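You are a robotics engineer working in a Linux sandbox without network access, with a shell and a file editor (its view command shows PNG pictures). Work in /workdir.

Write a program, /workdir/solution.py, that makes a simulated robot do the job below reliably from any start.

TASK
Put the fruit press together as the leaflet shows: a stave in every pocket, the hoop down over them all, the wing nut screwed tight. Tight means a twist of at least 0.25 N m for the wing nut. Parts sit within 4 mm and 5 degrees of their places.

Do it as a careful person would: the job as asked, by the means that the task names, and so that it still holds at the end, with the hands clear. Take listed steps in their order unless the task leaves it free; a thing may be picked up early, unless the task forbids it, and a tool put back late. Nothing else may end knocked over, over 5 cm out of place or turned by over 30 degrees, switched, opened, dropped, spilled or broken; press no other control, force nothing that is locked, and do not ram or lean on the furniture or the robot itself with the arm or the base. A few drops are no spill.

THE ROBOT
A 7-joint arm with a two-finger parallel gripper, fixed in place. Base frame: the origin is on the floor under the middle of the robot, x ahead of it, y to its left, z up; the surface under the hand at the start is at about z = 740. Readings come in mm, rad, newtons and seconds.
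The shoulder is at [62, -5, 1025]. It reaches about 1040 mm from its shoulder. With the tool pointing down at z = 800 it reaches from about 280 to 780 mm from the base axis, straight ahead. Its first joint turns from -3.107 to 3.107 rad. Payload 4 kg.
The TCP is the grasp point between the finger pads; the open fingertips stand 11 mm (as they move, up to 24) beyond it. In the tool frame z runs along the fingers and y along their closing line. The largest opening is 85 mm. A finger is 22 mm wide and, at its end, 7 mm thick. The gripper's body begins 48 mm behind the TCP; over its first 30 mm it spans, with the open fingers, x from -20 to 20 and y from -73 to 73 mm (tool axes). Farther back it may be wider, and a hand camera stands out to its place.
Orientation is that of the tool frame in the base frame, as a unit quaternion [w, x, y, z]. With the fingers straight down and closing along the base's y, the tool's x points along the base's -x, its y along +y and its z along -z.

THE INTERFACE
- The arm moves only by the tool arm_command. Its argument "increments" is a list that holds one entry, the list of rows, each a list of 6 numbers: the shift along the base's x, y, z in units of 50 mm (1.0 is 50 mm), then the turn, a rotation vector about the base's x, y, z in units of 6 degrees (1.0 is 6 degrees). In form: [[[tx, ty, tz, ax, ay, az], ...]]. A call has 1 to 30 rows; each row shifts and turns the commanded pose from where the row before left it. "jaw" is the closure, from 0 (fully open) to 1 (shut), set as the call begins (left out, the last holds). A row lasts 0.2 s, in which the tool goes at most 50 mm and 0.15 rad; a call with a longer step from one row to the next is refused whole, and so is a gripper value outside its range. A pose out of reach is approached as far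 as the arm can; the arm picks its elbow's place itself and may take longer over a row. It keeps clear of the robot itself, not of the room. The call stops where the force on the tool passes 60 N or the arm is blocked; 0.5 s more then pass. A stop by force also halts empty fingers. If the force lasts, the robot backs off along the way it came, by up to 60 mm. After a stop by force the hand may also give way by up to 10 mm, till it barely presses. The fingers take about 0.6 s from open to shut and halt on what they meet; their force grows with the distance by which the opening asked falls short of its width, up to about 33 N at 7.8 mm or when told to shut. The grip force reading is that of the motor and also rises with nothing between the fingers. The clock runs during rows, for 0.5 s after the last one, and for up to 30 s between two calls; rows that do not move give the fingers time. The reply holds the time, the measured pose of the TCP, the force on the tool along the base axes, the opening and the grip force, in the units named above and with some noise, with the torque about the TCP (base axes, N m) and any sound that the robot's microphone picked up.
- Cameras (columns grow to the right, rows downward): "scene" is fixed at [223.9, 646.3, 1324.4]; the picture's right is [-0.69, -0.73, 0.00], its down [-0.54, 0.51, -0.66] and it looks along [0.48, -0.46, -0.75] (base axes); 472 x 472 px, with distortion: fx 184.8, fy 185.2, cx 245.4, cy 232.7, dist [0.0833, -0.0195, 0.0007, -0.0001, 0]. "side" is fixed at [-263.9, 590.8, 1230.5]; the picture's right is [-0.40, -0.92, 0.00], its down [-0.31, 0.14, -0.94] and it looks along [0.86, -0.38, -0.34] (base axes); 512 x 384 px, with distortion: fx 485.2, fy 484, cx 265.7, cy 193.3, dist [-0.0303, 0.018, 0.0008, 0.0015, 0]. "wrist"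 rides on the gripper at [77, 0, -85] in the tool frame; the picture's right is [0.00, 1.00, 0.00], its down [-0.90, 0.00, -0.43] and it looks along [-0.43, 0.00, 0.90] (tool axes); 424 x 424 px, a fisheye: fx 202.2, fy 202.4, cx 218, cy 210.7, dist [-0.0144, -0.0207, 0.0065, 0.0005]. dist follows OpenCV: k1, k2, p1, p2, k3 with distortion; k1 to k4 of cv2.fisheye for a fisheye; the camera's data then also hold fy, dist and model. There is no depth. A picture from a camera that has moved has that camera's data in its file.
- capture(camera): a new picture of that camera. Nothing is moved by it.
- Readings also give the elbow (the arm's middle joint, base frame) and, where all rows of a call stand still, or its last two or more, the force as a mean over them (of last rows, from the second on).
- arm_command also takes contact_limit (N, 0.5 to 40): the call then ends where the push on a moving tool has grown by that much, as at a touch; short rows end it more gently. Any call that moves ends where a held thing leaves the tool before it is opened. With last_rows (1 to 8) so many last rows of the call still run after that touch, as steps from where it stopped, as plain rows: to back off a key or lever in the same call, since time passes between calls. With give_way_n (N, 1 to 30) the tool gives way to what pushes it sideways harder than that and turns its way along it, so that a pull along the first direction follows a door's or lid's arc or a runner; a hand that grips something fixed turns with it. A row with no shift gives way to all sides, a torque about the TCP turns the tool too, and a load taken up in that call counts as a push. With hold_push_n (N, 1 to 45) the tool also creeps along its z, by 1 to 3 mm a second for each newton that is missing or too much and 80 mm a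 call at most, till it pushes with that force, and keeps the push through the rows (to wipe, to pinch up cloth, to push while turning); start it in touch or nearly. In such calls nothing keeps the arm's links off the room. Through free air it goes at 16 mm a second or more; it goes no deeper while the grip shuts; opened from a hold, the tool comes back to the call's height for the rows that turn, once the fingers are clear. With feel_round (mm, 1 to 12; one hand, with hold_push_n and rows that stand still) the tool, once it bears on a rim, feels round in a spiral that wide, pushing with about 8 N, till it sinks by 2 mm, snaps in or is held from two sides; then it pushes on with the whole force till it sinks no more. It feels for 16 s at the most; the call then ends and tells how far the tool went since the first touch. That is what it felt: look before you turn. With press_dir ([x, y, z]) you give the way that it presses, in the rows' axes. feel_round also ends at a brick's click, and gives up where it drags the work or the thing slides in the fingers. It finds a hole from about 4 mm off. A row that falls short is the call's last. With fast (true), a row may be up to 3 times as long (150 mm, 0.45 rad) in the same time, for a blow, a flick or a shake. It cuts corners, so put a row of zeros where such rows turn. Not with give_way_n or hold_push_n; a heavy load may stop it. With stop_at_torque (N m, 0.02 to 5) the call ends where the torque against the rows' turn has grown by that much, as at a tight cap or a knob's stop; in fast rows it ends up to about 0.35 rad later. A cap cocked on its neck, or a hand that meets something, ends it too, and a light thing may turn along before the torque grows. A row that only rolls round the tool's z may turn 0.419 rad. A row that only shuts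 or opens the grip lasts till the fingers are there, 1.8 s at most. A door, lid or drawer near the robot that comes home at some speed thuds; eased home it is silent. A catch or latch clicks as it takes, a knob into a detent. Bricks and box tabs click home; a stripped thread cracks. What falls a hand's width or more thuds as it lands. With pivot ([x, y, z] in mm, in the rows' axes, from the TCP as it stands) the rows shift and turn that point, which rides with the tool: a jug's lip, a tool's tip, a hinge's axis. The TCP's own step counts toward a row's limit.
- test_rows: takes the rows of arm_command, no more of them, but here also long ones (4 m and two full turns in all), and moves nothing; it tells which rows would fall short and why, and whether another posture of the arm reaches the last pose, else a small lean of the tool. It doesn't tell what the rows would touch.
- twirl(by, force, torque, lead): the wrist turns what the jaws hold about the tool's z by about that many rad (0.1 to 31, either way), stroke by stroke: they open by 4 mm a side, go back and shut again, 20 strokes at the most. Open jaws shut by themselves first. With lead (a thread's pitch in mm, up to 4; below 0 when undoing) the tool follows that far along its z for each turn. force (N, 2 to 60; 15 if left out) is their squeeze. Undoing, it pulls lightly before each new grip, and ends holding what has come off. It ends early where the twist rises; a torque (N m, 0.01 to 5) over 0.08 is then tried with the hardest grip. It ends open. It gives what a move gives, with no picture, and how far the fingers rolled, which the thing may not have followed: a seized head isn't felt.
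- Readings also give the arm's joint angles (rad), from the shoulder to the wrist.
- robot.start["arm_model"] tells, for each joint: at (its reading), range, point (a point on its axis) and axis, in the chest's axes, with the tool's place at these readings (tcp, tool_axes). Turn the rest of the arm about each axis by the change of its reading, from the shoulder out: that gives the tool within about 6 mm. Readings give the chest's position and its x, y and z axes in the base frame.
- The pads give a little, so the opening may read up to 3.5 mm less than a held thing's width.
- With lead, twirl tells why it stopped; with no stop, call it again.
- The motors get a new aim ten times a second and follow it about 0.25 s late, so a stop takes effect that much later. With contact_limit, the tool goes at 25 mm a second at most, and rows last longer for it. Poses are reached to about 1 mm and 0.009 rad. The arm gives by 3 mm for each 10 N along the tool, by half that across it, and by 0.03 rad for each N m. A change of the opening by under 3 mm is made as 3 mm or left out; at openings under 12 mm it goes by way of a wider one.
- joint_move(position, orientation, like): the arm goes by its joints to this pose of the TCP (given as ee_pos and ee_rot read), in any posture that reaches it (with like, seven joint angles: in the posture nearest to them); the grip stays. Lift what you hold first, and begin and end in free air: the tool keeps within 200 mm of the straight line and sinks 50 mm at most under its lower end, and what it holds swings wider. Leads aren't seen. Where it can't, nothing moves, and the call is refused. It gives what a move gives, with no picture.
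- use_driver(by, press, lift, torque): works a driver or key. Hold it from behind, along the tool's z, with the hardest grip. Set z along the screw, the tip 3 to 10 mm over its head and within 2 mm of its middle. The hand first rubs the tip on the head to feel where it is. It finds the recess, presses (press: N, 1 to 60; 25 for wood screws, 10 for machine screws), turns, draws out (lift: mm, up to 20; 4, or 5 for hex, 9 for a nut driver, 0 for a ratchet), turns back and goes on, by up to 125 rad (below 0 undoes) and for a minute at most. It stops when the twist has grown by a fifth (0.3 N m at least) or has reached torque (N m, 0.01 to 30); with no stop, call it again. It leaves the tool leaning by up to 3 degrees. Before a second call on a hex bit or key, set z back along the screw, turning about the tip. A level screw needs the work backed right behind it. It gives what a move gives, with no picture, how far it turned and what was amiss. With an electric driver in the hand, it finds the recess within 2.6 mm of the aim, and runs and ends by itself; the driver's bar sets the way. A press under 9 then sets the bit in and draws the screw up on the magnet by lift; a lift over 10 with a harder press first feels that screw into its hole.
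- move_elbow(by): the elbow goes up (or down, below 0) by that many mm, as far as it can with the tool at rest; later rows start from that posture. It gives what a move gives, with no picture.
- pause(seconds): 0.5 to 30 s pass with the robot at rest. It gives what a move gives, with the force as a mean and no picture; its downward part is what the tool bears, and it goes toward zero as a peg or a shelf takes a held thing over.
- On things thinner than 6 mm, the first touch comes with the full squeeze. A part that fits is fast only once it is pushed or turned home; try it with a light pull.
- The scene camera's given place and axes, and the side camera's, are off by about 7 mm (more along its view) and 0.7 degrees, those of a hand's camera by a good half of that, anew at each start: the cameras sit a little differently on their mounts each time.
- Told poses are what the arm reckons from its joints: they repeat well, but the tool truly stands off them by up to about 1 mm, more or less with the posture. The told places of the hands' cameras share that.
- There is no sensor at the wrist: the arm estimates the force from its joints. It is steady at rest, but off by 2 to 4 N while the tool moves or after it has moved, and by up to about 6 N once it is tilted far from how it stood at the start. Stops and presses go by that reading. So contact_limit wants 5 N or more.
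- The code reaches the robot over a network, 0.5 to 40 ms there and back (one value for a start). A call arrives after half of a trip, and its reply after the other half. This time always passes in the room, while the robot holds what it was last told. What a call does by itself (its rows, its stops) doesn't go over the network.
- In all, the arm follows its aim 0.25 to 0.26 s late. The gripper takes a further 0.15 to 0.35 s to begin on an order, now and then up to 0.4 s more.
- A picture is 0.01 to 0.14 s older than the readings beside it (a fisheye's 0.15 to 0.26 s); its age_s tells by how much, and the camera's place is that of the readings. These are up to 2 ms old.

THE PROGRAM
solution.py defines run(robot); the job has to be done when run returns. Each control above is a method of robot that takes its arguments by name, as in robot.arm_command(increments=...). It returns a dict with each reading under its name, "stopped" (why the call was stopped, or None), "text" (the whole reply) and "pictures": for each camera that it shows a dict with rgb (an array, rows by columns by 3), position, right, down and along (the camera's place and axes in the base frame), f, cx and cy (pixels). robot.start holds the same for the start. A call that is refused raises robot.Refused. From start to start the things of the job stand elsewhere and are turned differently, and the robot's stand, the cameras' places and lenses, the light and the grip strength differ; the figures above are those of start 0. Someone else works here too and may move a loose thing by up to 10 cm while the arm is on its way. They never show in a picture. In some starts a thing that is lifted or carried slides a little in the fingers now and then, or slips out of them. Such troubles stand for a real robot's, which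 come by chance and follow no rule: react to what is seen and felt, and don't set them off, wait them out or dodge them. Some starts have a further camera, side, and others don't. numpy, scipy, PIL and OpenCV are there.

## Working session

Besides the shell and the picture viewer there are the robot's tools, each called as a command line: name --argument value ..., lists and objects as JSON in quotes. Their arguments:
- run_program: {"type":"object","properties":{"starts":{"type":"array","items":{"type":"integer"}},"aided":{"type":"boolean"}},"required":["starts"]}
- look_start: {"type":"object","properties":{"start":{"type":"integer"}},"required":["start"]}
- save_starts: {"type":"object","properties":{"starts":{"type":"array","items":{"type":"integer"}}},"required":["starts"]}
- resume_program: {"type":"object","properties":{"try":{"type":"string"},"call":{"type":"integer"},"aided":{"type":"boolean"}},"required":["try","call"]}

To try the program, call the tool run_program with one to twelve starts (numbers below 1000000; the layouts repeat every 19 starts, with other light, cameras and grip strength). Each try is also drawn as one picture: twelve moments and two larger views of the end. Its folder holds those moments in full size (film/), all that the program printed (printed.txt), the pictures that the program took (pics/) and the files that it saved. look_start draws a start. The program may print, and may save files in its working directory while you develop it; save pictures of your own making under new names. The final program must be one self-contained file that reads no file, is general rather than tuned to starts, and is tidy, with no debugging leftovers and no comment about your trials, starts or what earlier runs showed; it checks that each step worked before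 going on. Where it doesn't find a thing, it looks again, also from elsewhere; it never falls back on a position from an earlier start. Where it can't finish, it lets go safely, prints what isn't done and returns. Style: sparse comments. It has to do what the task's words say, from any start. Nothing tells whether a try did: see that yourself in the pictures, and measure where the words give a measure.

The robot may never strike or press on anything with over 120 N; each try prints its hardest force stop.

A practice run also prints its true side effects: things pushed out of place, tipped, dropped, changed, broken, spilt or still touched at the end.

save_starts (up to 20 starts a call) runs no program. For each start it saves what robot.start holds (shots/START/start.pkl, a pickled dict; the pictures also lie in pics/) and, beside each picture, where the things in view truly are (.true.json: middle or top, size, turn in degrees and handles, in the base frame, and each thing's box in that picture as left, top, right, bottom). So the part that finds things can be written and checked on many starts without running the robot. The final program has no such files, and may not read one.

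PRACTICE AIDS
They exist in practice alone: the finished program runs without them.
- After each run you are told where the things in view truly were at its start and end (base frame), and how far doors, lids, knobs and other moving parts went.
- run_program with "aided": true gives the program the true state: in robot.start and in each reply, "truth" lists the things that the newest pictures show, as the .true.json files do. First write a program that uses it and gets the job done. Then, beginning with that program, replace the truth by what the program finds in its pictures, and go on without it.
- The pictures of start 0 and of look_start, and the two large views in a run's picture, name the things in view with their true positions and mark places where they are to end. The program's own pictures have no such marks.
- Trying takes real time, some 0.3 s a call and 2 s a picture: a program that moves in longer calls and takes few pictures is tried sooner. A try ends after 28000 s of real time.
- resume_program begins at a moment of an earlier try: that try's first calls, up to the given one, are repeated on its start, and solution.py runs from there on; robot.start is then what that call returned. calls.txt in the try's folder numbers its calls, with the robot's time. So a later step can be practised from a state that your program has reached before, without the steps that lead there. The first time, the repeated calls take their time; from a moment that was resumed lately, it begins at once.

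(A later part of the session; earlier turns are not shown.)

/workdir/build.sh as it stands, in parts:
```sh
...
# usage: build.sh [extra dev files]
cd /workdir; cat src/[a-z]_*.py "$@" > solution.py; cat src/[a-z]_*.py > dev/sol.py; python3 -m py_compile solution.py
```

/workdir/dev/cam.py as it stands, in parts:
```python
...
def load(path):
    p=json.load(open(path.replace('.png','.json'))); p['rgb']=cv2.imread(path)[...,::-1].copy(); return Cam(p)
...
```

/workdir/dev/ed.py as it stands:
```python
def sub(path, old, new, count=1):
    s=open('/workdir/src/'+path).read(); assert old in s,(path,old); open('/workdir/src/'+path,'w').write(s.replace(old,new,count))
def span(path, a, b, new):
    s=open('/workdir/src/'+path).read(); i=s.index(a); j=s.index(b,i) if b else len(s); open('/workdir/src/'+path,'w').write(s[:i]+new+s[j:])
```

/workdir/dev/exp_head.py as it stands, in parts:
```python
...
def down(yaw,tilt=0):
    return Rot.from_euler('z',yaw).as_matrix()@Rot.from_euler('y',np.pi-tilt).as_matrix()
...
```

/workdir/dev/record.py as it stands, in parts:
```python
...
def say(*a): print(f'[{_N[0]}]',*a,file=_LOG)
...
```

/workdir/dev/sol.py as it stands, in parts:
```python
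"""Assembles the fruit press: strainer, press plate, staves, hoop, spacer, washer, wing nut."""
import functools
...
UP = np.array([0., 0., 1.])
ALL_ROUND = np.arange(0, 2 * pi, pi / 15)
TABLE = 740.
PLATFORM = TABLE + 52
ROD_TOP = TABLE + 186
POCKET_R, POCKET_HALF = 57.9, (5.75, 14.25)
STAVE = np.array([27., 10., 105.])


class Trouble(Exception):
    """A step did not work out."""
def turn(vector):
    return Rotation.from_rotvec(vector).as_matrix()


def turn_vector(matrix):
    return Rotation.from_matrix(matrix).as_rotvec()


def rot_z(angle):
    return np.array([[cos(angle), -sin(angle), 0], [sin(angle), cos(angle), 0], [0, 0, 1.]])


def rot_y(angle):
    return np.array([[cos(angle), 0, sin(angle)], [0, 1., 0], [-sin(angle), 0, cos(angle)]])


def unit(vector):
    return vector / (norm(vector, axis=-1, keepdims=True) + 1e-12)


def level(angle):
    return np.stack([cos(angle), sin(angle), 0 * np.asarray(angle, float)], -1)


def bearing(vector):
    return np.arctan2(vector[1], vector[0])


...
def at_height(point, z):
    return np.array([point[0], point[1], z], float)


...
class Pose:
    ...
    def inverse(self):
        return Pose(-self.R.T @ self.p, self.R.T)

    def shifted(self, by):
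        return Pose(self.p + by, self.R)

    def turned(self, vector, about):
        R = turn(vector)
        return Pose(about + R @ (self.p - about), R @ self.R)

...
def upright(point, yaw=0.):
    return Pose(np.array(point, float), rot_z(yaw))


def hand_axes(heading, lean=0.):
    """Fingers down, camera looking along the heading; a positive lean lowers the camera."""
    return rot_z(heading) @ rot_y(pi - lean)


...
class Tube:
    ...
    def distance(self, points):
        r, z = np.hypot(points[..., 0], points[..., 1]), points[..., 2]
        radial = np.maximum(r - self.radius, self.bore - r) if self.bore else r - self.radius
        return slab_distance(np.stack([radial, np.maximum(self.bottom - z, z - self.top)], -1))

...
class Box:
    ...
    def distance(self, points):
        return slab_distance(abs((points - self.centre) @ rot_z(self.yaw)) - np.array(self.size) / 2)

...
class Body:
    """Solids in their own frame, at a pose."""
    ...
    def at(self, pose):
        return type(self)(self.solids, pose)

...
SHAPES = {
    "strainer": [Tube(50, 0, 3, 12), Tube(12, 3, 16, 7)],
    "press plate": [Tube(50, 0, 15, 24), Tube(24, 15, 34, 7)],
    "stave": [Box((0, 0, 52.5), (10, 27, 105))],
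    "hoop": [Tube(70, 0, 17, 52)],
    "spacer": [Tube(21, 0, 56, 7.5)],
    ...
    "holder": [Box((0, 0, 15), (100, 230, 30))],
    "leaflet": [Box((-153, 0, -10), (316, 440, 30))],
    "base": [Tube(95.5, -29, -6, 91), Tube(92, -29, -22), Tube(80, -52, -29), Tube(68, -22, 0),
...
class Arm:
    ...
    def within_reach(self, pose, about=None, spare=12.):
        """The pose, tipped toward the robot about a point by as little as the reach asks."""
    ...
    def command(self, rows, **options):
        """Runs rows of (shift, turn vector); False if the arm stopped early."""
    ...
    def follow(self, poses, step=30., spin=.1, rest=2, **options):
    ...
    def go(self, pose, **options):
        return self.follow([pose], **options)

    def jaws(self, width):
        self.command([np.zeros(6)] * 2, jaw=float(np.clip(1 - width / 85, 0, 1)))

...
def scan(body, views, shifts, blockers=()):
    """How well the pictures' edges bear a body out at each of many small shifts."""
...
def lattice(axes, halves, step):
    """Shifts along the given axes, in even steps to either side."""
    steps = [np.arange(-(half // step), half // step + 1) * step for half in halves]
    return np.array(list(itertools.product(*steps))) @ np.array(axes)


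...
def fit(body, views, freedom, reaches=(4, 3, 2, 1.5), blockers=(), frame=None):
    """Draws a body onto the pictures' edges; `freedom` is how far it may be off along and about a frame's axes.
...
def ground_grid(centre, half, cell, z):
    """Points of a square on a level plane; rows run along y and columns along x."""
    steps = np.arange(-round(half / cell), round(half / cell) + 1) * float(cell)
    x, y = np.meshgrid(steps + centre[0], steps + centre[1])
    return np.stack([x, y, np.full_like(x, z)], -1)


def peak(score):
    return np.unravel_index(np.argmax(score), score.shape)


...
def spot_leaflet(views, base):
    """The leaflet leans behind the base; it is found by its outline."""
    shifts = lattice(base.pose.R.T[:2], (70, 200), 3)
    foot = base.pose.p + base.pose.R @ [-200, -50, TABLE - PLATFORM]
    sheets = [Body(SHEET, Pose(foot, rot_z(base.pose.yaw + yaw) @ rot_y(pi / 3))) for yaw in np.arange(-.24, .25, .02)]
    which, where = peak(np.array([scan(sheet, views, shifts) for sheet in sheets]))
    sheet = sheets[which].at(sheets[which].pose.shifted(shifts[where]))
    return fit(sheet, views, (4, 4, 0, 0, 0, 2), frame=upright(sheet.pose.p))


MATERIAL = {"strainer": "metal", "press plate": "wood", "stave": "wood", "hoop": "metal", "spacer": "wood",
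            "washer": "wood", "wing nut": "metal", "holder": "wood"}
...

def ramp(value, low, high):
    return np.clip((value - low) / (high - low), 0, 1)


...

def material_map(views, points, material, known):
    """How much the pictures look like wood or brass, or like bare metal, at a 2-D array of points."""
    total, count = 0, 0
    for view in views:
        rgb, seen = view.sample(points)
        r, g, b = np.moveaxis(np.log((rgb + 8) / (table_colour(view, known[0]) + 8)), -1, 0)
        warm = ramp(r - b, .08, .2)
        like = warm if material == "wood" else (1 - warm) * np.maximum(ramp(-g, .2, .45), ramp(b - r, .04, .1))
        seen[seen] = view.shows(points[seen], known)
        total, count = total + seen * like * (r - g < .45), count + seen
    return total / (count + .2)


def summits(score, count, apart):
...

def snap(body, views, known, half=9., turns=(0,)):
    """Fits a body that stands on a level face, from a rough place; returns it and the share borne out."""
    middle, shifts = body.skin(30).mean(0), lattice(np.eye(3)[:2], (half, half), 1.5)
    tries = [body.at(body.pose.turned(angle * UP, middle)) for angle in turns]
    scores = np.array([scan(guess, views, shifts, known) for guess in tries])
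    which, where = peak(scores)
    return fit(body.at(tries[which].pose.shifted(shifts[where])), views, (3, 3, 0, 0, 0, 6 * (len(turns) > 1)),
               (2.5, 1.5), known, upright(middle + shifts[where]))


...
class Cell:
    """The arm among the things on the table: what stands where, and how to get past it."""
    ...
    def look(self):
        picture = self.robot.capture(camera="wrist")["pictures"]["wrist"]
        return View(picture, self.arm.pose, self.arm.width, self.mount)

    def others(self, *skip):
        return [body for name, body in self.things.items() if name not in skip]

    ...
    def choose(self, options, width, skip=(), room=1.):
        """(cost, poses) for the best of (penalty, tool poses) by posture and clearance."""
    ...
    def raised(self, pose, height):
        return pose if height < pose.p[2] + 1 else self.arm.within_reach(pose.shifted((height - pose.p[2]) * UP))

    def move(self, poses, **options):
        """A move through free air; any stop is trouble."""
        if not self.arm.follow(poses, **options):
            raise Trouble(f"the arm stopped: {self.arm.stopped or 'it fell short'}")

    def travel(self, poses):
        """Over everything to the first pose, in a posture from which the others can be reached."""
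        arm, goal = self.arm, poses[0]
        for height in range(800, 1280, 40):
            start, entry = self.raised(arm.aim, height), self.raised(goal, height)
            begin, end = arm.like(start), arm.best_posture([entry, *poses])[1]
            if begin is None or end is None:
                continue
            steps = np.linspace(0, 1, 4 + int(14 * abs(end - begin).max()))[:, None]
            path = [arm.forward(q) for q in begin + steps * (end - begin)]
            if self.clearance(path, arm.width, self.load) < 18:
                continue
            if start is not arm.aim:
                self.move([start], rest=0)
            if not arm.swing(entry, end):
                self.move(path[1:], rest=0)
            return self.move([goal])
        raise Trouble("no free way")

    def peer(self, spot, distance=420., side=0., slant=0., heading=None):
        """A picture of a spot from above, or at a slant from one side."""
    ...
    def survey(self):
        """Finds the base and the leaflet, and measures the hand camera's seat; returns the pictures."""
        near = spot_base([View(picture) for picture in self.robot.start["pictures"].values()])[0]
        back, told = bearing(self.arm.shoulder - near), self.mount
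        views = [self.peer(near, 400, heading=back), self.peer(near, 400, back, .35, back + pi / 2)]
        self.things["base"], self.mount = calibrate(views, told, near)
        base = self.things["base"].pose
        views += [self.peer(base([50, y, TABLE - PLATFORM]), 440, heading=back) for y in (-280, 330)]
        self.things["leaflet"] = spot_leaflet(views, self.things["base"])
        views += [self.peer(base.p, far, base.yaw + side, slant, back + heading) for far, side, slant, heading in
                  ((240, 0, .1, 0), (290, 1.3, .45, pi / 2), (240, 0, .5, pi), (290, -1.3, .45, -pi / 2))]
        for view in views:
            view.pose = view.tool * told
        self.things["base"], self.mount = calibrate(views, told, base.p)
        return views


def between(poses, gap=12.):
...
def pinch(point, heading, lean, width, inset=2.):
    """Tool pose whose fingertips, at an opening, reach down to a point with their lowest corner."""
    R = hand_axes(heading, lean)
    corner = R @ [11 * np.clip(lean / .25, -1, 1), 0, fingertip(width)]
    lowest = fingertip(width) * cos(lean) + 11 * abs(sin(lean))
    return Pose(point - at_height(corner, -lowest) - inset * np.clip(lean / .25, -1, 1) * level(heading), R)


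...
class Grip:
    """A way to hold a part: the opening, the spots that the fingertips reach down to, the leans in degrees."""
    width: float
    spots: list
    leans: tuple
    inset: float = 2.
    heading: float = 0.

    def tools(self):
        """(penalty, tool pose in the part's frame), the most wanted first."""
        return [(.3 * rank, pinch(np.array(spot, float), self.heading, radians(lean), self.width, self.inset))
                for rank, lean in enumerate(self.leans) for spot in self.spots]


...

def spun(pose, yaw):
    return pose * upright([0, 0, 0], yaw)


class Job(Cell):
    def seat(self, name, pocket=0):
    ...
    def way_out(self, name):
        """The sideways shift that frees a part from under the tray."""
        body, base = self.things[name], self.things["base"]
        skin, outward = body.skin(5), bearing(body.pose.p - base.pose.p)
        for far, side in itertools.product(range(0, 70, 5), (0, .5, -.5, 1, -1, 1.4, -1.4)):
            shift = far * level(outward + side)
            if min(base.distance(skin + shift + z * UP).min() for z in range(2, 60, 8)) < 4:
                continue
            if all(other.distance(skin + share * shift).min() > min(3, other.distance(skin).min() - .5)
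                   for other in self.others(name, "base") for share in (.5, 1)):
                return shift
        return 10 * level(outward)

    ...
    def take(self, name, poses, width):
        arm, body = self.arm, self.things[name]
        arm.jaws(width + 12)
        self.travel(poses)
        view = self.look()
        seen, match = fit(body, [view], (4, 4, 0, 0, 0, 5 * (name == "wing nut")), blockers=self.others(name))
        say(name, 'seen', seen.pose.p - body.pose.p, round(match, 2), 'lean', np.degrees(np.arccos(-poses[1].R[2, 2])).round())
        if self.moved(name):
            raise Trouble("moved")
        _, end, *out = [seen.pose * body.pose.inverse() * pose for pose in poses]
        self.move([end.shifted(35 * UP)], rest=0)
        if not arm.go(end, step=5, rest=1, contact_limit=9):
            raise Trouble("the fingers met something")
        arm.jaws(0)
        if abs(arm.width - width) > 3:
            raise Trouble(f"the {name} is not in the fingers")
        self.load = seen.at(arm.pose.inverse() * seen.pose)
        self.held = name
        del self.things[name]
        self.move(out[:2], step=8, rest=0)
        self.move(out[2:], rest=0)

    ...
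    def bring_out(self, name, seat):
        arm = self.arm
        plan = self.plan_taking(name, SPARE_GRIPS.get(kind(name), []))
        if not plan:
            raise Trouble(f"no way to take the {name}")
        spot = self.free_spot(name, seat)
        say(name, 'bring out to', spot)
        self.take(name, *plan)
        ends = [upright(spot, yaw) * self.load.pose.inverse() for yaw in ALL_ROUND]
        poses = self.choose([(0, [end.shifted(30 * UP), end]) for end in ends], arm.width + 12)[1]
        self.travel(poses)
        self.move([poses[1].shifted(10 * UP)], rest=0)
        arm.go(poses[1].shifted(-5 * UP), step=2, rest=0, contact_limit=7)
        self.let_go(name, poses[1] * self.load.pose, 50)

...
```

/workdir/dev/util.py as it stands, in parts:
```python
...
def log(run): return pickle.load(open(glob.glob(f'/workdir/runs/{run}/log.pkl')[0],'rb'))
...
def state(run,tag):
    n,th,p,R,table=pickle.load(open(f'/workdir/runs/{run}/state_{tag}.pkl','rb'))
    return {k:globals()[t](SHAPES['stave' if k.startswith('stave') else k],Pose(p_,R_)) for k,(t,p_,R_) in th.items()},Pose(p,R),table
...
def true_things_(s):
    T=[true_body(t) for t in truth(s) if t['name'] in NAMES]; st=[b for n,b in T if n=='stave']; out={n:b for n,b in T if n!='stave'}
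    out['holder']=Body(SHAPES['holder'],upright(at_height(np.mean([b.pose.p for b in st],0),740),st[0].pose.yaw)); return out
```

View /workdir/v/t.png

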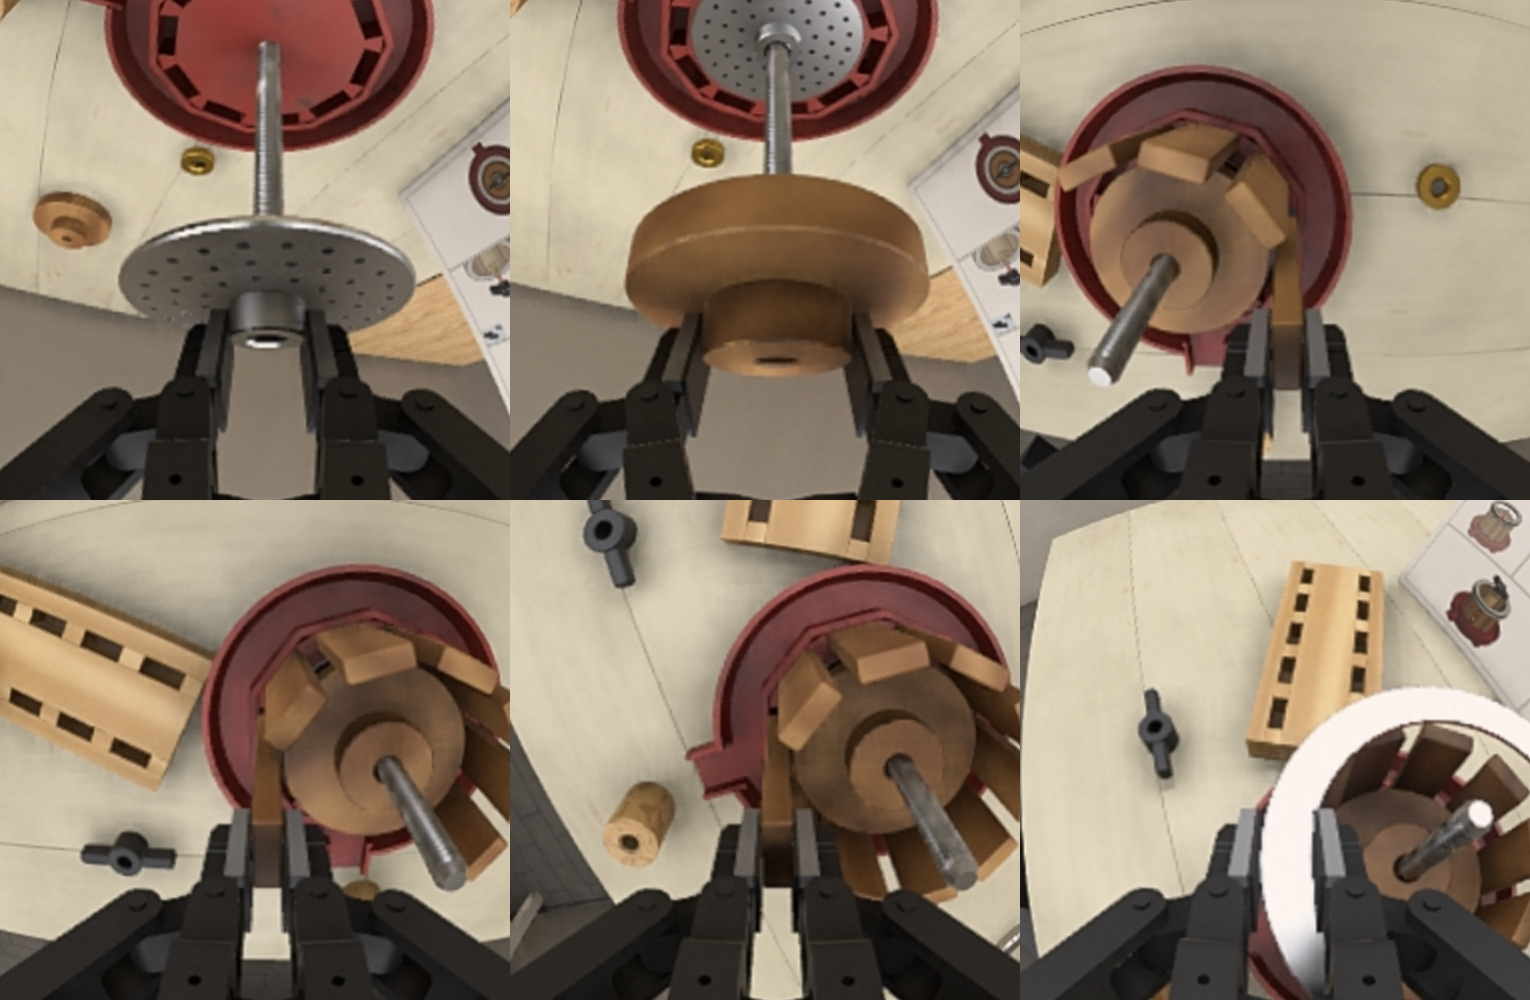

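```bash
cd /workdir && ./p.sh <<'E'
from ed import *
sub('b_solids.py','"leaflet": [Box((-153, 0, -10), (316, 440, 30))]','"leaflet": [Box((-155, 0, -10), (322, 444, 36))]')
sub('e_base.py','''    return fit(sheet, views, (4, 4, 0, 0, 0, 2), frame=upright(sheet.pose.p))
''','''    return Body(SHAPES["leaflet"], sheet.pose)
''')
sub('a_basics.py','''def hand_axes(''','''def spun(pose, yaw):
    return pose * upright([0, 0, 0], yaw)


def hand_axes(''')
sub('a_basics.py','STAVE = np.array([27., 10., 105.])\n','')
F='f_parts.py'
span(F,'MATERIAL = ','def ramp','''METAL = ("strainer", "hoop", "wing nut")
SLOTS = {f"stave in slot {k + 1}": upright([x, y, 8])
         for k, (x, y) in enumerate(itertools.product((-30, 30), range(-88, 89, 44)))}
HALF_ROUND = np.arange(0, pi, pi / 24)
SURE = .52


def kind(name):
    return "stave" if name.startswith("stave") else name


def is_round(name, pose):
    return kind(name) not in ("stave", "wing nut", "holder") and pose.tilt < .3


def restings(name):
    """The ways in which a part may rest on the table."""
    poses = [upright(TABLE * UP)]
    if name == "spacer":
        poses.append(Pose((TABLE + 21) * UP, rot_y(pi / 2)))
    if name == "stave":
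        poses += [Pose((TABLE + 5) * UP, rot_y(pi / 2)), Pose((TABLE + 13.5) * UP, rot_y(pi / 2) @ rot_z(pi / 2))]
    return [Body(SHAPES[name], pose) for pose in poses]


''')
sub(F,'def material_map(views, points, material, known):','def material_map(views, points, metal, known):')
sub(F,'''like = warm if material == "wood" else (1 - warm) * np.maximum(ramp(-g, .2, .45), ramp(b - r, .04, .1))''','''like = (1 - warm) * np.maximum(ramp(-g, .2, .45), ramp(b - r, .04, .1)) if metal else warm''')
span(F,'def snap(',None,'''def snap(name, body, views, known, half=9.):
    """Fits a part that rests on a level face, from a rough place; returns it and the share borne out."""
    middle, shifts = np.mean(body.bounds, 0), lattice(np.eye(3)[:2], (half, half), 1.5)
    turns = [0] if is_round(name, body.pose) else np.arange(-2, 3) * half / 180
    tries = [body.at(body.pose.turned(angle * UP, middle)) for angle in turns]
    which, where = peak(np.array([scan(guess, views, shifts, known) for guess in tries]))
    return fit(body.at(tries[which].pose.shifted(shifts[where])), views, (3, 3, 0, 0, 0, 6 * (len(turns) > 1)),
               (2.5, 1.5), known, upright(middle + shifts[where]))


def candidates(name, body, views, known, centre, half):
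    """Where the colours suit a part's widest cross-section, as (how well, part)."""
    low, high = body.bounds
    middle, turns = (low + high) / 2, [0] if is_round(name, body.pose) else HALF_ROUND
    local = ground_grid(middle, norm((high - low)[:2]) / 2 + 12, 3, 0)
    height = max(np.arange(low[2] + 1.5, high[2], 3),
                 key=lambda z: (body.distance(local + z * UP) < 0).sum() - abs(z - middle[2]))
    points = ground_grid(centre, half, 3, height)
    like, scores = material_map(views, points, name in METAL, known).astype(np.float32), []
    for angle in turns:
        away = body.at(body.pose.turned(angle * UP, middle)).distance(local + height * UP)
        inside, around = away < 0, (away > 4) & (away < 12)
        scores.append(cv2.filter2D(like, -1, inside / inside.sum() - .8 * around / around.sum()))
    for colour, cell in summits(np.max(scores, 0), 3, 8):
        pose = body.pose.turned(turns[np.argmax([score[cell] for score in scores])] * UP, middle)
        yield colour, body.at(pose.shifted(at_height(points[cell] - middle, 0)))


def pick_out(name, views, known, centre, half):
    """The part as the pictures show it within a square of the table, or None. `known` begins with the base."""
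    best = (.3, None)
    for resting in restings(name):
        for colour, guess in candidates(name, resting, views, known, centre, half):
            if colour > best[0]:
                body, share = snap(name, guess, views, known)
                say('   cand', name, round(body.pose.tilt, 1), body.pose.p, round(colour, 2), round(share, 2))
                if share > SURE + .08 and share * colour > best[0]:
                    best = (share * colour, body)
    return best[1]


''')
G='g_cell.py'
sub(G,'''        return pose if height < pose.p[2] + 1 else self.arm.within_reach(pose.shifted((height - pose.p[2]) * UP))
''','''        if height < pose.p[2] + 1:
            return pose
        pose = pose.shifted((height - pose.p[2]) * UP)
        return self.arm.within_reach(pose, pose(self.load.pose.p) if self.load else None)
''')
sub(G,'''            return self.move([goal])
''','''            return self.move([goal], **{"contact_limit": 14} if goal.p[2] < min(entry.p[2] - 1, 960) else {})
''')
sub(G,'"""Finds the base and the leaflet, and measures the hand camera\'s seat; returns the pictures."""','"""Finds the base, the leaflet and the parts, and measures how the hand camera sits."""')
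sub(G,'views = [self.peer(near, 400, heading=back), self.peer(near, 400, back, .35, back + pi / 2)]','views = [self.peer(near, 400, back, .35, back), self.peer(near, 400, heading=back + pi / 2)]')
sub(G,'''        return views

''','''        for name in ("holder", "press plate", "hoop", "strainer", "wing nut", "spacer", "washer"):
            self.note(name, views, base.p, 580)

    def note(self, name, views, centre, half):
        """Enters a part, if the pictures show it; the holder with the staves that stand in it."""
        body = pick_out(name, views, self.others(), centre, half)
        if body:
            self.things[name] = body
        if body and name == "holder":
            staves = {slot: Body(SHAPES["stave"], body.pose * pose) for slot, pose in SLOTS.items()}
            for slot, stave in list(staves.items()):
                known = self.others() + [other for other in staves.values() if other is not stave]
                share = fit(stave, views, (1, 1, 0, 0, 0, 0), (2, 1.5), known)[1]
                say('   ', slot, round(share, 2))
                if share < SURE:
                    del staves[slot]
            self.things.update(staves)
        return body

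    def forget(self, name):
        if name == "holder" or name in SLOTS:
            self.things = {key: body for key, body in self.things.items() if key not in ("holder", *SLOTS)}
        self.things.pop(name, None)

    def look_round(self, spot, distance):
        side = bearing(spot - self.things["base"].pose.p + unit(self.arm.shoulder - spot))
        return [self.peer(spot, distance, side + off, slant) for off, slant in ((0, 0), (1.2, .5), (-1.2, .5))]

    def find(self, name, near, anywhere=True):
        """Looks for a part round a spot, then all over the table."""
        base, views = self.things["base"].pose, []
        elsewhere = [base([40, y, 0]) for y in (0, -330, 360)] if anywhere else []
        for spot in [near, *sorted(elsewhere, key=lambda spot: norm(spot - near))]:
            views += self.look_round(at_height(spot, TABLE), 340)
            if self.note(name, views, spot, 300):
                return
        if anywhere:
            raise Trouble(f"the {name} is not to be found")

''')
E
cat > src/h_job.py <<'E'
@dataclass
class Grip:
    """A way to hold a part: the opening, the spots that the fingertips reach down to, the leans in degrees.

    The fingers come `slack` wider than the part, and let go `drop` over its seat."""
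    width: float
    spots: list
    leans: tuple
    inset: float = 2.
    heading: float = 0.
    slack: float = 12.
    drop: float = 0.

    def tools(self, lean):
        """Tool poses in the part's frame."""
        return [pinch(np.array(spot, float), self.heading, radians(lean), self.width, self.inset)
                for spot in self.spots]


@dataclass
class Seat:
    """Where a part's foot is to end, and how far above that it enters; `name` is what it is called there."""
    name: str
    pose: Pose
    depth: float


ANY_LEAN = (0, -15, -30, 20, -42, 35, 45)
GRIPS = {
    "strainer": [Grip(24, [(0, 0, 4.5)], (39, 44))],
    "press plate": [Grip(47.6, [(0, 0, 17)], (33, 39, 45))],
    "stave": [Grip(10, [(0, 0, 89)], (0, -12, -22, 12, -33, 45, -45), 9, pi / 2),
              Grip(27, [(0, 0, 93)], (-18, -28, 18), 4, slack=6, drop=12),
              Grip(27, [(0, 0, 79.5)], (-45, 45), 12, slack=8, drop=12)],
    "hoop": [Grip(18.2, [(0, 60.6, 2.5), (0, -60.6, 2.5)], (-20, -30, -40, -50, 0, 25, -60), 4)],
    "spacer": [Grip(41.6, [(0, 0, 30)], ANY_LEAN, 5)],
    "washer": [Grip(31.4, [(0, 0, 1.5)], ANY_LEAN)],
    "wing nut": [Grip(30, [(0, 0, 3)], (0,))],
}
# Grips that only serve to bring a part out of a tight spot.
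SPARE_GRIPS = {
    "strainer": [Grip(24, [(0, 0, 4.5)], ANY_LEAN)],
    "press plate": [Grip(47.6, [(0, 0, 18)], ANY_LEAN, 4)],
    "wing nut": [Grip(30, [(0, 0, 5)], ANY_LEAN, 5), Grip(12, [(-31, 0, 13), (31, 0, 13)], ANY_LEAN, 6)],
}
HOPS = [r * level(a) for r, n in ((0, 1), (2.2, 6), (4.4, 10)) for a in np.arange(n) * 2 * pi / n]


def likenesses(name, pose):
    """The poses in which a part looks and serves the same."""
    poses = [pose]
    if pose.tilt > 1 and kind(name) in ("stave", "spacer"):
        poses.append(pose * Pose((56 if name == "spacer" else 105) * UP, rot_y(pi)))
    return [spun(pose, yaw) for pose in poses for yaw in ((0, pi) if kind(name) in ("stave", "wing nut") else ALL_ROUND)]


class Hand(Cell):
    """Takes parts and sets them down."""
    grip = hover = None

    def plan_setting(self, name, seat, grip, tool):
        """The best way down to a seat: (cost, tool poses)."""
        ends = [pose * tool for pose in likenesses(name if kind(name) == "stave" else "", seat.pose)]
        return self.choose([(0, [end.shifted((seat.depth + 14) * UP), end.shifted(grip.drop * UP)]) for end in ends],
                           grip.width + 6, skip=[name], room=-4 if seat.depth else 1)

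    def way_out(self, name):
        """The sideways shift that frees a part from under the tray."""
        body, base = self.things[name], self.things["base"]
        skin, outward = body.skin(5), bearing(body.pose.p - base.pose.p)
        if skin[:, 2].min() > TABLE + 4:
            return np.zeros(3)
        for far, side in itertools.product(range(0, 70, 5), (0, .5, -.5, 1, -1, 1.4, -1.4)):
            shift = far * level(outward + side)
            if min(base.distance(skin + shift + z * UP).min() for z in range(2, 60, 8)) < 4:
                continue
            if all(other.distance(skin + share * shift).min() > min(3, other.distance(skin).min() - .5)
                   for other in self.others(name, "base") for share in (.5, 1)):
                return shift
        return 10 * level(outward)

    def plan_taking(self, name, grips, seat):
        """(grip, tool in the part's frame, tool poses from the hover to the lift) for the best grip, or None."""
        out, best = self.way_out(name), (np.inf, None)
        way = [50 * UP, 0 * UP, 2 * UP, 2 * UP + out, 50 * UP + out]
        choices = [(grip, lean) for grip in grips for lean in grip.leans]
        for rank, (grip, lean) in enumerate(choices):
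            for tool in grip.tools(lean) if .3 * rank < best[0] else []:
                ends = [pose * tool for pose in likenesses(name, self.things[name].pose)]
                options = [(.3 * rank, [end.shifted(by) for by in way]) for end in ends if abs(end.R[2, 1]) < .15]
                cost, poses = self.choose(options, grip.width + grip.slack, skip=[name])
                if cost < best[0]:
                    cost += self.plan_setting(name, seat, grip, tool)[0]
                if cost < best[0]:
                    best = (cost, (grip, tool, poses))
        return best[1]

    def take(self, name, grip, tool, poses):
        arm, body = self.arm, self.things[name]
        arm.jaws(grip.width + grip.slack)
        self.travel(poses)
        view = self.look()
        seen, share = snap(name, body, [view], self.others(name), 3 if name in SLOTS else 4.5)
        say(name, 'seen', seen.pose.p - body.pose.p, round(share, 2), 'grip', grip.width, np.degrees(np.arccos(-tool.R[2, 2])).round(), self.truly(name, seen))
        if share < SURE and not self.fresh:
            raise Trouble(f"the {name} is not where it was")
        seen = seen if share > .4 else body
        self.hover, end, *out = [seen.pose * body.pose.inverse() * pose for pose in poses]
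        self.move([self.hover], rest=0)
        if not arm.go(end, step=5, rest=2, contact_limit=9):
            raise Trouble("the fingers met something")
        off = arm.pose.inverse() * end
        arm.jaws(0)
        if abs(arm.width - grip.width) > 3:
            arm.jaws(grip.width + grip.slack)
            raise Trouble(f"the {name} is not in the fingers")
        # The pads centre the part between them; the hand's other errors stay in the grip.
        off = Pose(off.p * [1, 0, 1], turn(turn_vector(off.R) * [0, 1, 0]))
        self.load, self.grip, self.held = body.at(off * tool.inverse()), grip, kind(name)
        del self.things[name]
        self.move(out[:2], step=8, rest=0)
        self.move(out[2:], rest=0)
        self.hover = None
        self.spy('lifted')

    def check_load(self):
        """Measures whether the load has slid in the fingers; returns how far its foot was off."""
        tool, view, known = self.arm.pose, self.look(), self.others("base")
        held, shifts = self.load.at(tool * self.load.pose), lattice(tool.R.T[[0, 2]], (10, 10), 1)
        shift = shifts[np.argmax(scan(held, [view], shifts, known) - .002 * norm(shifts, axis=1))]
        fits = [fit(held.at(held.pose.shifted(shift)), [view], (2, .5, 2, 0, tilt, 0), (2.5, 1.5), known, tool)
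                for tilt in (0, 3)]
        seen, share = fits[int(fits[1][1] > fits[0][1] + .06)]
        say(self.held, 'in hand', [(tool.R.T @ (f.pose.p - held.pose.p), round(float(np.degrees(f.pose.tilt)), 1), round(float(s), 2)) for f, s in fits], self.truly(self.held, held), self.arm.width)
        off = seen.pose.p - held.pose.p
        if self.held != "stave" and share > SURE and (norm(off) > 2.5 or seen.pose.tilt > .04):
            self.load = seen.at(tool.inverse() * seen.pose)

    def foot(self):
        return self.arm.pose(self.load.pose.p)

    def lower(self, seat, height, step, limit):
        """Down until the foot is at a height over the seat, or meets something; returns the height reached."""
        way = seat.pose.p[2] + height - self.foot()[2]
        if way < -1:
            self.arm.go(self.arm.aim.shifted(way * UP), step=step, rest=0, contact_limit=limit)
        if self.arm.width < self.grip.width - 3 or "left the tool" in (self.arm.stopped or ""):
            raise Trouble(f"the {self.held} slipped out")
        return self.foot()[2] - seat.pose.p[2]

    def enter(self, seat, poses=None):
        """Carries the load over a seat and feels for the way in."""
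        arm = self.arm
        poses = poses or self.plan_setting(self.held, seat, self.grip, self.load.pose.inverse())[1]
        if poses is None:
            raise Trouble(f"no way to set the {self.held} down")
        self.travel(poses)
        over = upright(seat.pose.p + (seat.depth + 14) * UP, (poses[0] * self.load.pose).yaw)
        self.check_load()
        self.hover = over * self.load.pose.inverse()
        self.move([self.hover])
        if not seat.depth:
            return
        aim = arm.aim.shifted(at_height(over.p - self.foot(), 0))
        edgewise = unit(at_height(aim.R[:, 0] + aim.R[:, 2] * aim.R[2, 0], 0))
        slides = [far * edgewise for far in (2.8, -2.8, 5.6, -5.6, 8.4, -8.4)] if self.held == "stave" else []
        height = aim.p[2]
        for hop in HOPS[:1] + slides + HOPS[1:]:
            self.move([Pose(at_height(point, height), aim.R) for point in (arm.aim.p, aim.p + hop)], rest=1)
            reached = self.lower(seat, seat.depth - 7, 1.2, 6)
            if reached < seat.depth - 5:
                return
            say(self.held, 'hop', hop, 'at', self.foot() - seat.pose.p, arm.force)
            height = max(arm.aim.p[2] + 4, aim.p[2] - 11)
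        raise Trouble(f"the {self.held} does not go in")

    def settle(self, seat):
        for _ in range(3):
            self.lower(seat, 9 + self.grip.drop * bool(seat.depth), 5, 10)
            left = self.lower(seat, self.grip.drop if self.grip.drop and seat.depth else -8, 1.5, 7)
            say(self.held, 'seated', self.foot() - seat.pose.p, self.arm.force)
            if left < 8 + self.grip.drop:
                return
        raise Trouble(f"the {self.held} does not go home")

    def let_go(self, seat):
        arm = self.arm
        self.things[seat.name] = self.load.at(upright(seat.pose.p, (arm.pose * self.load.pose).yaw))
        self.load = None
        arm.jaws(arm.width + min(8, self.grip.slack))
        self.withdraw()

    def withdraw(self):
        """Straight up out of the work."""
        arm, hover, self.hover = self.arm, self.hover, None
        if hover:
            level_with = Pose(at_height(arm.aim.p, max(hover.p[2], arm.aim.p[2])), arm.aim.R)
            self.move([level_with, self.raised(level_with, level_with.p[2] + 30)], step=20)

    def put(self, seat):
        self.enter(seat)
        self.settle(seat)
        if seat.name == "hoop" and seat.depth:
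            self.centre_hoop(seat)
        self.let_go(seat)

    def centre_hoop(self, seat):
        """The staves sway, so the hoop is brought to the middle by sight."""
        seen, share = snap("hoop", self.load.at(seat.pose), [self.look()], self.others("base"), 6)
        off = seat.pose.p - seen.pose.p
        say('hoop centre', off, round(share, 2), self.truly('hoop', seen))
        if share > SURE and norm(off) > 1.5:
            self.move([self.arm.aim.shifted(1.5 * UP), self.arm.aim.shifted(1.5 * UP + off)], step=1, rest=0)
            self.lower(seat, -8, 1.5, 7)

    def spare_seats(self, name):
        """Places for a part to wait in, the best first: empty slots for a stave, else free spots of the table."""
        base = self.things["base"].pose
        if kind(name) == "stave":
            holder = self.things["holder"].pose
            return [Seat(slot, holder * pose, 22) for slot, pose in SLOTS.items() if slot not in self.things]
        spots = np.array([base([r * cos(a), r * sin(a), TABLE - PLATFORM]) for r in (190, 240, 290, 340)
                          for a in radians(np.arange(-110, 111, 10)) if r * cos(a) < 185])
        room = np.min([body.distance(spots + 25 * UP) for body in self.others(name)], 0)
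        room -= np.ptp(Body(SHAPES[name], base).bounds, axis=0).max() / 2
        worth = np.minimum(room, 70) - .2 * abs(norm(spots - self.arm.shoulder, axis=1) - 570)
        return [Seat(name, upright(spots[k]), 0) for k in np.argsort(-worth)[:4] if room[k] > 15]

    def shift_aside(self, name):
        """Moves a part that cannot be mounted from where it is."""
        for seat in self.spare_seats(name):
            plan = self.plan_taking(name, SPARE_GRIPS.get(name, GRIPS[kind(name)]), seat)
            if plan:
                say(name, 'aside to', seat.name, seat.pose.p)
                self.take(name, *plan)
                return self.put(seat)
        raise Trouble(f"no way to take the {name}")

    def free_hand(self):
        """After a setback: out of the work, and whatever is still held is set down."""
        if self.load:
            self.arm.jaws(0)
            if abs(self.arm.width - self.grip.width) > 3:
                self.load = None
        self.withdraw()
        if self.load:
            for seat in self.spare_seats(self.held):
                if self.plan_setting(self.held, seat, self.grip, self.load.pose.inverse())[1]:
                    return self.put(seat)


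class Job(Hand):
    """The leaflet's steps, each tried until the camera shows it done."""

    def __init__(self, robot):
        super().__init__(robot)
        self.seats, self.done, self.fresh = {}, [], False

    def plan(self):
        base = self.things["base"].pose
        pockets = [Seat(f"stave in pocket {k + 1}", spun(base, (k + .5) * pi / 5) * upright([POCKET_R, 0, -22]), 22)
                   for k in range(10)]
        pockets.sort(key=lambda seat: -norm(seat.pose.p - self.arm.shoulder))
        on_rod = [Seat(name, base.shifted(height * UP), ROD_TOP - PLATFORM - height) for name, height in
                  (("strainer", 0), ("press plate", 16), ("spacer", 50), ("washer", 106), ("wing nut", 116))]
        steps = [*on_rod[:2], *pockets, Seat("hoop", base.shifted(69 * UP), 14), *on_rod[2:]]
        self.seats = {seat.name: seat for seat in steps}

    def offset(self, seat, views):
        """How far a part is from its seat by the pictures, or None if it does not show there."""
        body, known = Body(SHAPES[kind(seat.name)], seat.pose), self.others(seat.name)
        if seat.name == "wing nut":
            body = body.at(max((spun(seat.pose, yaw) for yaw in HALF_ROUND),
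                               key=lambda pose: scan(body.at(pose), views, np.zeros((1, 3)), known)[0]))
        stave = kind(seat.name) == "stave"
        seen, share = fit(body, views, (.3, .3, 1, 1, 1, 0) if stave else (1, 1, 1, .5, .5, 0), blockers=known)
        say('   sits', seat.name, len(views), seen.pose.p - seat.pose.p, np.degrees(seen.pose.tilt).round(1), round(share, 2), self.truly(seat.name, seen))
        return norm(seen.pose.p - seat.pose.p) + 25 * seen.pose.tilt * (not stave) if share > SURE else None

    def sits(self, seat):
        """Whether a part is in its seat: by a glance, else by a closer look."""
        off = self.offset(seat, [self.look()])
        if off is None or off > 2.5:
            off = self.offset(seat, self.look_round(seat.pose.p + 50 * UP * (kind(seat.name) == "stave"), 230))
        return off is not None and off < 3.3

    def staves_known(self):
        return sum(kind(name) == "stave" for name in self.things)

    def source(self, seat, near):
        """The name of the loose part to take for a seat; what is not known is looked for."""
        name, base = kind(seat.name), self.things["base"].pose
        if name != "stave":
            if name not in self.things:
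                self.find(name, near)
                self.fresh = True
            return name
        if "holder" not in self.things:
            self.find("holder", self.last_holder)
            self.fresh = True
        self.last_holder = self.things["holder"].pose.p
        racked = sorted((slot for slot in SLOTS if slot in self.things),
                        key=lambda slot: -norm(self.things[slot].pose.p - self.arm.shoulder))
        if self.staves_known() < 10 and (self.fresh or not racked):
            self.find("stave", near, anywhere=not racked)
            self.fresh = True
        return "stave" if "stave" in self.things and not racked else racked[0]

    def mount(self, seat):
        arm, near = self.arm, self.things["base"].pose.p
        for attempt in range(8):
            name = None
            try:
                self.free_hand()
                name = self.source(seat, near)
                near = self.things[name].pose.p
                plan = self.plan_taking(name, GRIPS[kind(name)], seat)
                if plan is None:
                    self.shift_aside(name)
                    continue
                self.take(name, *plan)
                self.fresh = False
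                if name == "wing nut":
                    self.screw_nut(seat)
                else:
                    self.put(seat)
                if self.sits(seat):
                    return self.done.append(seat.name)
                name = seat.name
                raise Trouble(f"the {kind(name)} is not in its place")
            except Trouble as trouble:
                print(f"{seat.name}: {trouble}")
                say('TROUBLE', seat.name, trouble); self.spy('trouble')
                near, self.fresh = at_height(arm.pose.p, TABLE), False
                self.forget(name)
        raise Trouble(f"the {seat.name} could not be mounted")

    def screw_nut(self, seat):
        arm = self.arm

        def tool(heading, height):
            R = hand_axes(heading)
            return Pose(seat.pose.p + height * UP - R @ hub, R)

        heading, hub = bearing(seat.pose.p - arm.shoulder) + 1.5 * pi, self.load.pose.p
        self.enter(seat, [tool(heading, 32), tool(heading, 0)])
        self.lower(seat, 0, 1.2, 6)
        hub = at_height([0, 0], self.load.pose.p[2])
        for stroke in range(22):
            left = self.foot()[2] - seat.pose.p[2]
            if self.twist(seat, 24 if left > 3.5 else 72):
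                break
            left, now = self.foot()[2] - seat.pose.p[2], bearing(-arm.pose.R[:, 0])
            say('stroke', round(left, 1), arm.reply["moment"], arm.width)
            arm.jaws(44)
            self.move([tool(now + angle, left + 30) for angle in (0, pi / 2, pi)], spin=.14, rest=0)
            arm.go(tool(now + pi, left), step=8, rest=0, contact_limit=8)
            arm.jaws(0)
        for nudge in range(8):
            say('tight?', self.foot()[2] - seat.pose.p[2], arm.reply["moment"], arm.stopped)
            if arm.reply["moment"][2] > .6:
                break
            arm.command([np.r_[0, 0, 0, 0, 0, -.015]] * 2 + [np.zeros(6)] * 2)
        self.let_go(seat)

    def twist(self, seat, rows):
        """Half a turn about the rod; True if the nut began to bind."""
        arm = self.arm
        for _ in range(rows // 24):
            poses = [arm.aim.turned(-pi * k / rows * UP, seat.pose.p) for k in range(1, 25)]
            arm.follow(poses, spin=.14, rest=0, hold_push_n=4, stop_at_torque=.45)
            arm.aim = arm.pose
            if arm.stopped or arm.reply["moment"][2] > .45:
                return True
        return False


def run(robot):
    job = Job(robot)
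    try:
        job.survey()
        job.plan()
        job.last_holder = job.things["base"].pose([50, -250, 0])
        for seat in job.seats.values():
            job.mount(seat)
        job.peer(job.things["base"].pose.p, 400)
        print("The press is put together.")
        say('DONE')
    except Trouble as trouble:
        say('FAILED', trouble)
        print(f"Stopped: {trouble}. Not done: {', '.join(name for name in job.seats if name not in job.done)}.")
E
cat > dev/spy.py <<'E'


NAMES={'strainer disc':'strainer','press plate':'press plate','oak stave':'stave','top hoop':'hoop','spacer block':'spacer','thrust washer':'washer','wing nut':'wing nut','stave holder':'holder'}
_HALF={'stave':52.5,'strainer':8,'press plate':17,'hoop':8.5,'spacer':28,'washer':5,'wing nut':13,'holder':15}
def _truth(c):
    for n,kw,r in reversed(c.robot.log):
        if n=='capture':
            tr=r.get('truth',[]); return tr['things'] if isinstance(tr,dict) else tr
    return []
def _truly(c,name,body):
    T=[t for t in _truth(c) if NAMES.get(t['name'])==kind(name)]
    if not T: return ''
    mid=body.pose([0,0,_HALF[kind(name)]]); t=min(T,key=lambda t:norm(t['centre']-mid))
    return f"TRUE(tool) {c.arm.pose.R.T@(np.array(t['centre'])-mid)} tilt {t['tilt']}"
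def _spy(c,tag):
    if 'truth' not in c.robot.start: return
    if tag=='trouble':
        c.robot.pause(seconds=1.); c.look()
        say('   truth',[(t['name'],t['centre'],t['tilt'],t['yaw']) for t in _truth(c) if t['tilt']>3 or norm(np.array(t['centre'])[:2]-c.arm.pose.p[:2])<35],'tcp',c.arm.pose.p)
    else:
        c.look(); say('  ',tag,_truly(c,c.held,c.load.at(c.arm.pose*c.load.pose)))
Cell.truly=_truly; Cell.spy=_spy
E
./p.sh <<'E'
from ed import *
s=open('/workdir/src/h_job.py').read().replace('def mount(self','def install(self').replace('job.mount(seat)','job.install(seat)'); open('/workdir/src/h_job.py','w').write(s)
E
sed -i 's#cat src/\[a-z\]_\*.py > dev/sol.py#(cat src/[a-z]_*.py; echo "def say(*a): pass") > dev/sol.py#' build.sh; ./build.sh dev/spy.py dev/record.py
cat > dev/t4.py <<'E'
from util import *
import sol,time,sys
class R: pass
def job(s):
    run=f'013_start{s}'; th,V,T=survey(run); r=R(); r.start=log(run)[0][2]; c=Job(r); c.things['base']=th['base']; c.mount=state(run,'survey')[1]
    c.things['leaflet']=spot_leaflet(V[:4],th['base'])
    for name in ("holder", "press plate", "hoop", "strainer", "wing nut", "spacer", "washer"): c.note(name,V,th['base'].pose.p,580)
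    c.plan(); return c
if __name__=='__main__':
  for s in map(int,sys.argv[1:]):
    t0=time.time(); sh=[]; sol.say=lambda *a: sh.append(float(a[2])) if a[0]=='   ' else None
    c=job(s); T=true_things_(s); print(s,{n:round(float(norm(c.things[n].pose.p-T[n].pose.p)),1) for n in T},'staves',c.staves_known(),round(min(sh),2),round(time.time()-t0)); c.last_holder=0; out=[]
    for seat in c.seats.values():
        name=c.source(seat,None); t0=time.time(); p=c.plan_taking(name,GRIPS[kind(name)],seat)
        if p: out.append(f"{kind(name)[:3]}{p[0].width:.0f}/{np.degrees(np.arccos(-p[1].R[2,2])):.0f}")
        else:
            ok=any(c.plan_taking(name, SPARE_GRIPS.get(name, GRIPS[kind(name)]), q) for q in c.spare_seats(name)); out.append(f'{name}:ASIDE({ok})')
        if time.time()-t0>4: out[-1]+=f'[{time.time()-t0:.0f}s]'
        c.things[seat.name]=c.things.pop(name).at(seat.pose)
    print('  ',*out)
E
(python3 dev/t4.py 0 1 2 3 4 > /tmp/o1 2>&1 & python3 dev/t4.py 5 6 7 8 9 > /tmp/o2 2>&1; wait; cat /tmp/o1 /tmp/o2)
```

```text
0 {'strainer': 0.4, 'press plate': 0.4, 'spacer': 1.1, 'washer': 0.5, 'hoop': 0.9, 'wing nut': 0.4, 'holder': 0.4} staves 10 0.57 24
   str24/39 pre48/39 sta10/33 sta10/33 sta10/33 sta10/33 sta10/33 sta10/0 sta10/33 sta10/33 sta10/33 sta10/0 hoo18/40 spa42/30 was31/0 wing nut:ASIDE(True)
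1 {'strainer': 0.7, 'press plate': 0.3, 'spacer': 0.4, 'washer': 0.5, 'hoop': 1.7, 'wing nut': 0.4, 'holder': 0.6} staves 10 0.77 20
   str24/39 pre48/39 sta10/33 sta10/33 sta10/33 sta10/33 sta10/33 sta10/0 sta10/33 sta10/33 sta10/33 sta10/0 hoo18/50 spa42/0 was31/15 win30/0
2 {'strainer': 1.2, 'press plate': 0.8, 'spacer': 0.6, 'washer': 0.4, 'hoop': 0.5, 'wing nut': 1.2, 'holder': 0.1} staves 10 0.75 21
   str24/39 pre48/39 sta10/33 sta10/33 sta10/33 sta10/33 sta10/0 sta10/0 sta10/33 sta10/33 sta10/45 sta10/0 hoo18/40 spa42/0 was31/0 win30/0
3 {'strainer': 1.7, 'press plate': 1.7, 'spacer': 1.8, 'washer': 1.0, 'hoop': 0.7, 'wing nut': 0.5, 'holder': 0.4} staves 10 0.69 24
   str24/39 pre48/39 sta10/33 sta10/33 sta10/33 sta10/33 sta10/33 sta10/0 sta10/33 sta10/33 sta10/33 sta10/0 hoo18/40 spa42/0 was31/30[5s] win30/0
4 {'strainer': 0.9, 'press plate': 0.9, 'spacer': 0.4, 'washer': 1.0, 'hoop': 0.2, 'wing nut': 0.4, 'holder': 0.3} staves 10 0.59 26
   str24/39 pre48/39 sta10/33 sta10/33 sta10/33 sta10/33 sta10/33 sta10/0 sta10/33 sta10/33 sta10/33 sta10/0 hoo18/40 spa42/0 was31/0 win30/0
5 {'strainer': 1.7, 'press plate': 0.6, 'spacer': 0.5, 'washer': 1.0, 'hoop': 2.1, 'wing nut': 0.7, 'holder': 0.8} staves 10 0.66 24
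   str24/39 pre48/39 sta10/33 sta10/33 sta10/33 sta10/33 sta10/33 sta10/0 sta10/0 sta10/33 sta10/33 sta10/0 hoo18/40 spa42/0 was31/0 win30/0
6 {'strainer': 1.3, 'press plate': 0.4, 'spacer': 0.4, 'washer': 0.6, 'hoop': 0.6, 'wing nut': 0.4, 'holder': 0.8} staves 10 0.65 20
   str24/39 pre48/39 stave in slot 6:ASIDE(False) sta10/33 sta10/33 sta10/33 sta10/33 sta10/33 sta10/33 sta10/33 sta10/33 sta10/0 hoo18/40 spa42/0 was31/0 win30/0
7 {'strainer': 0.7, 'press plate': 0.7, 'spacer': 0.4, 'washer': 0.3, 'hoop': 0.6, 'wing nut': 0.5, 'holder': 0.8} staves 10 0.67 23
   str24/39 pre48/39 sta10/33 sta10/33 sta10/33 sta10/33 sta10/33 sta10/0 sta10/33 sta10/33 sta10/33 sta10/0 hoo18/40 spa42/15 was31/0 win30/0
8 {'strainer': 1.1, 'press plate': 0.4, 'spacer': 0.6, 'washer': 0.4, 'hoop': 0.9, 'wing nut': 1.2, 'holder': 0.4} staves 10 0.64 25
   str24/39 pre48/39 sta10/33 sta10/33 sta10/33 sta10/33 sta10/0 sta10/0 sta10/33 sta10/33 sta10/33 sta10/0 hoo18/40 spa42/0 was31/0 win30/0
9 {'strainer': 1.4, 'press plate': 0.5, 'spacer': 0.6, 'washer': 0.6, 'hoop': 1.4, 'wing nut': 0.7, 'holder': 0.0} staves 10 0.68 23
   str24/39 pre48/39 sta10/33 sta10/33 sta10/33 sta10/33 sta10/33 sta10/0 sta10/33 sta10/33 sta10/33 sta10/0 hoo18/40 spa42/15 was31/20[6s] win30/0
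```

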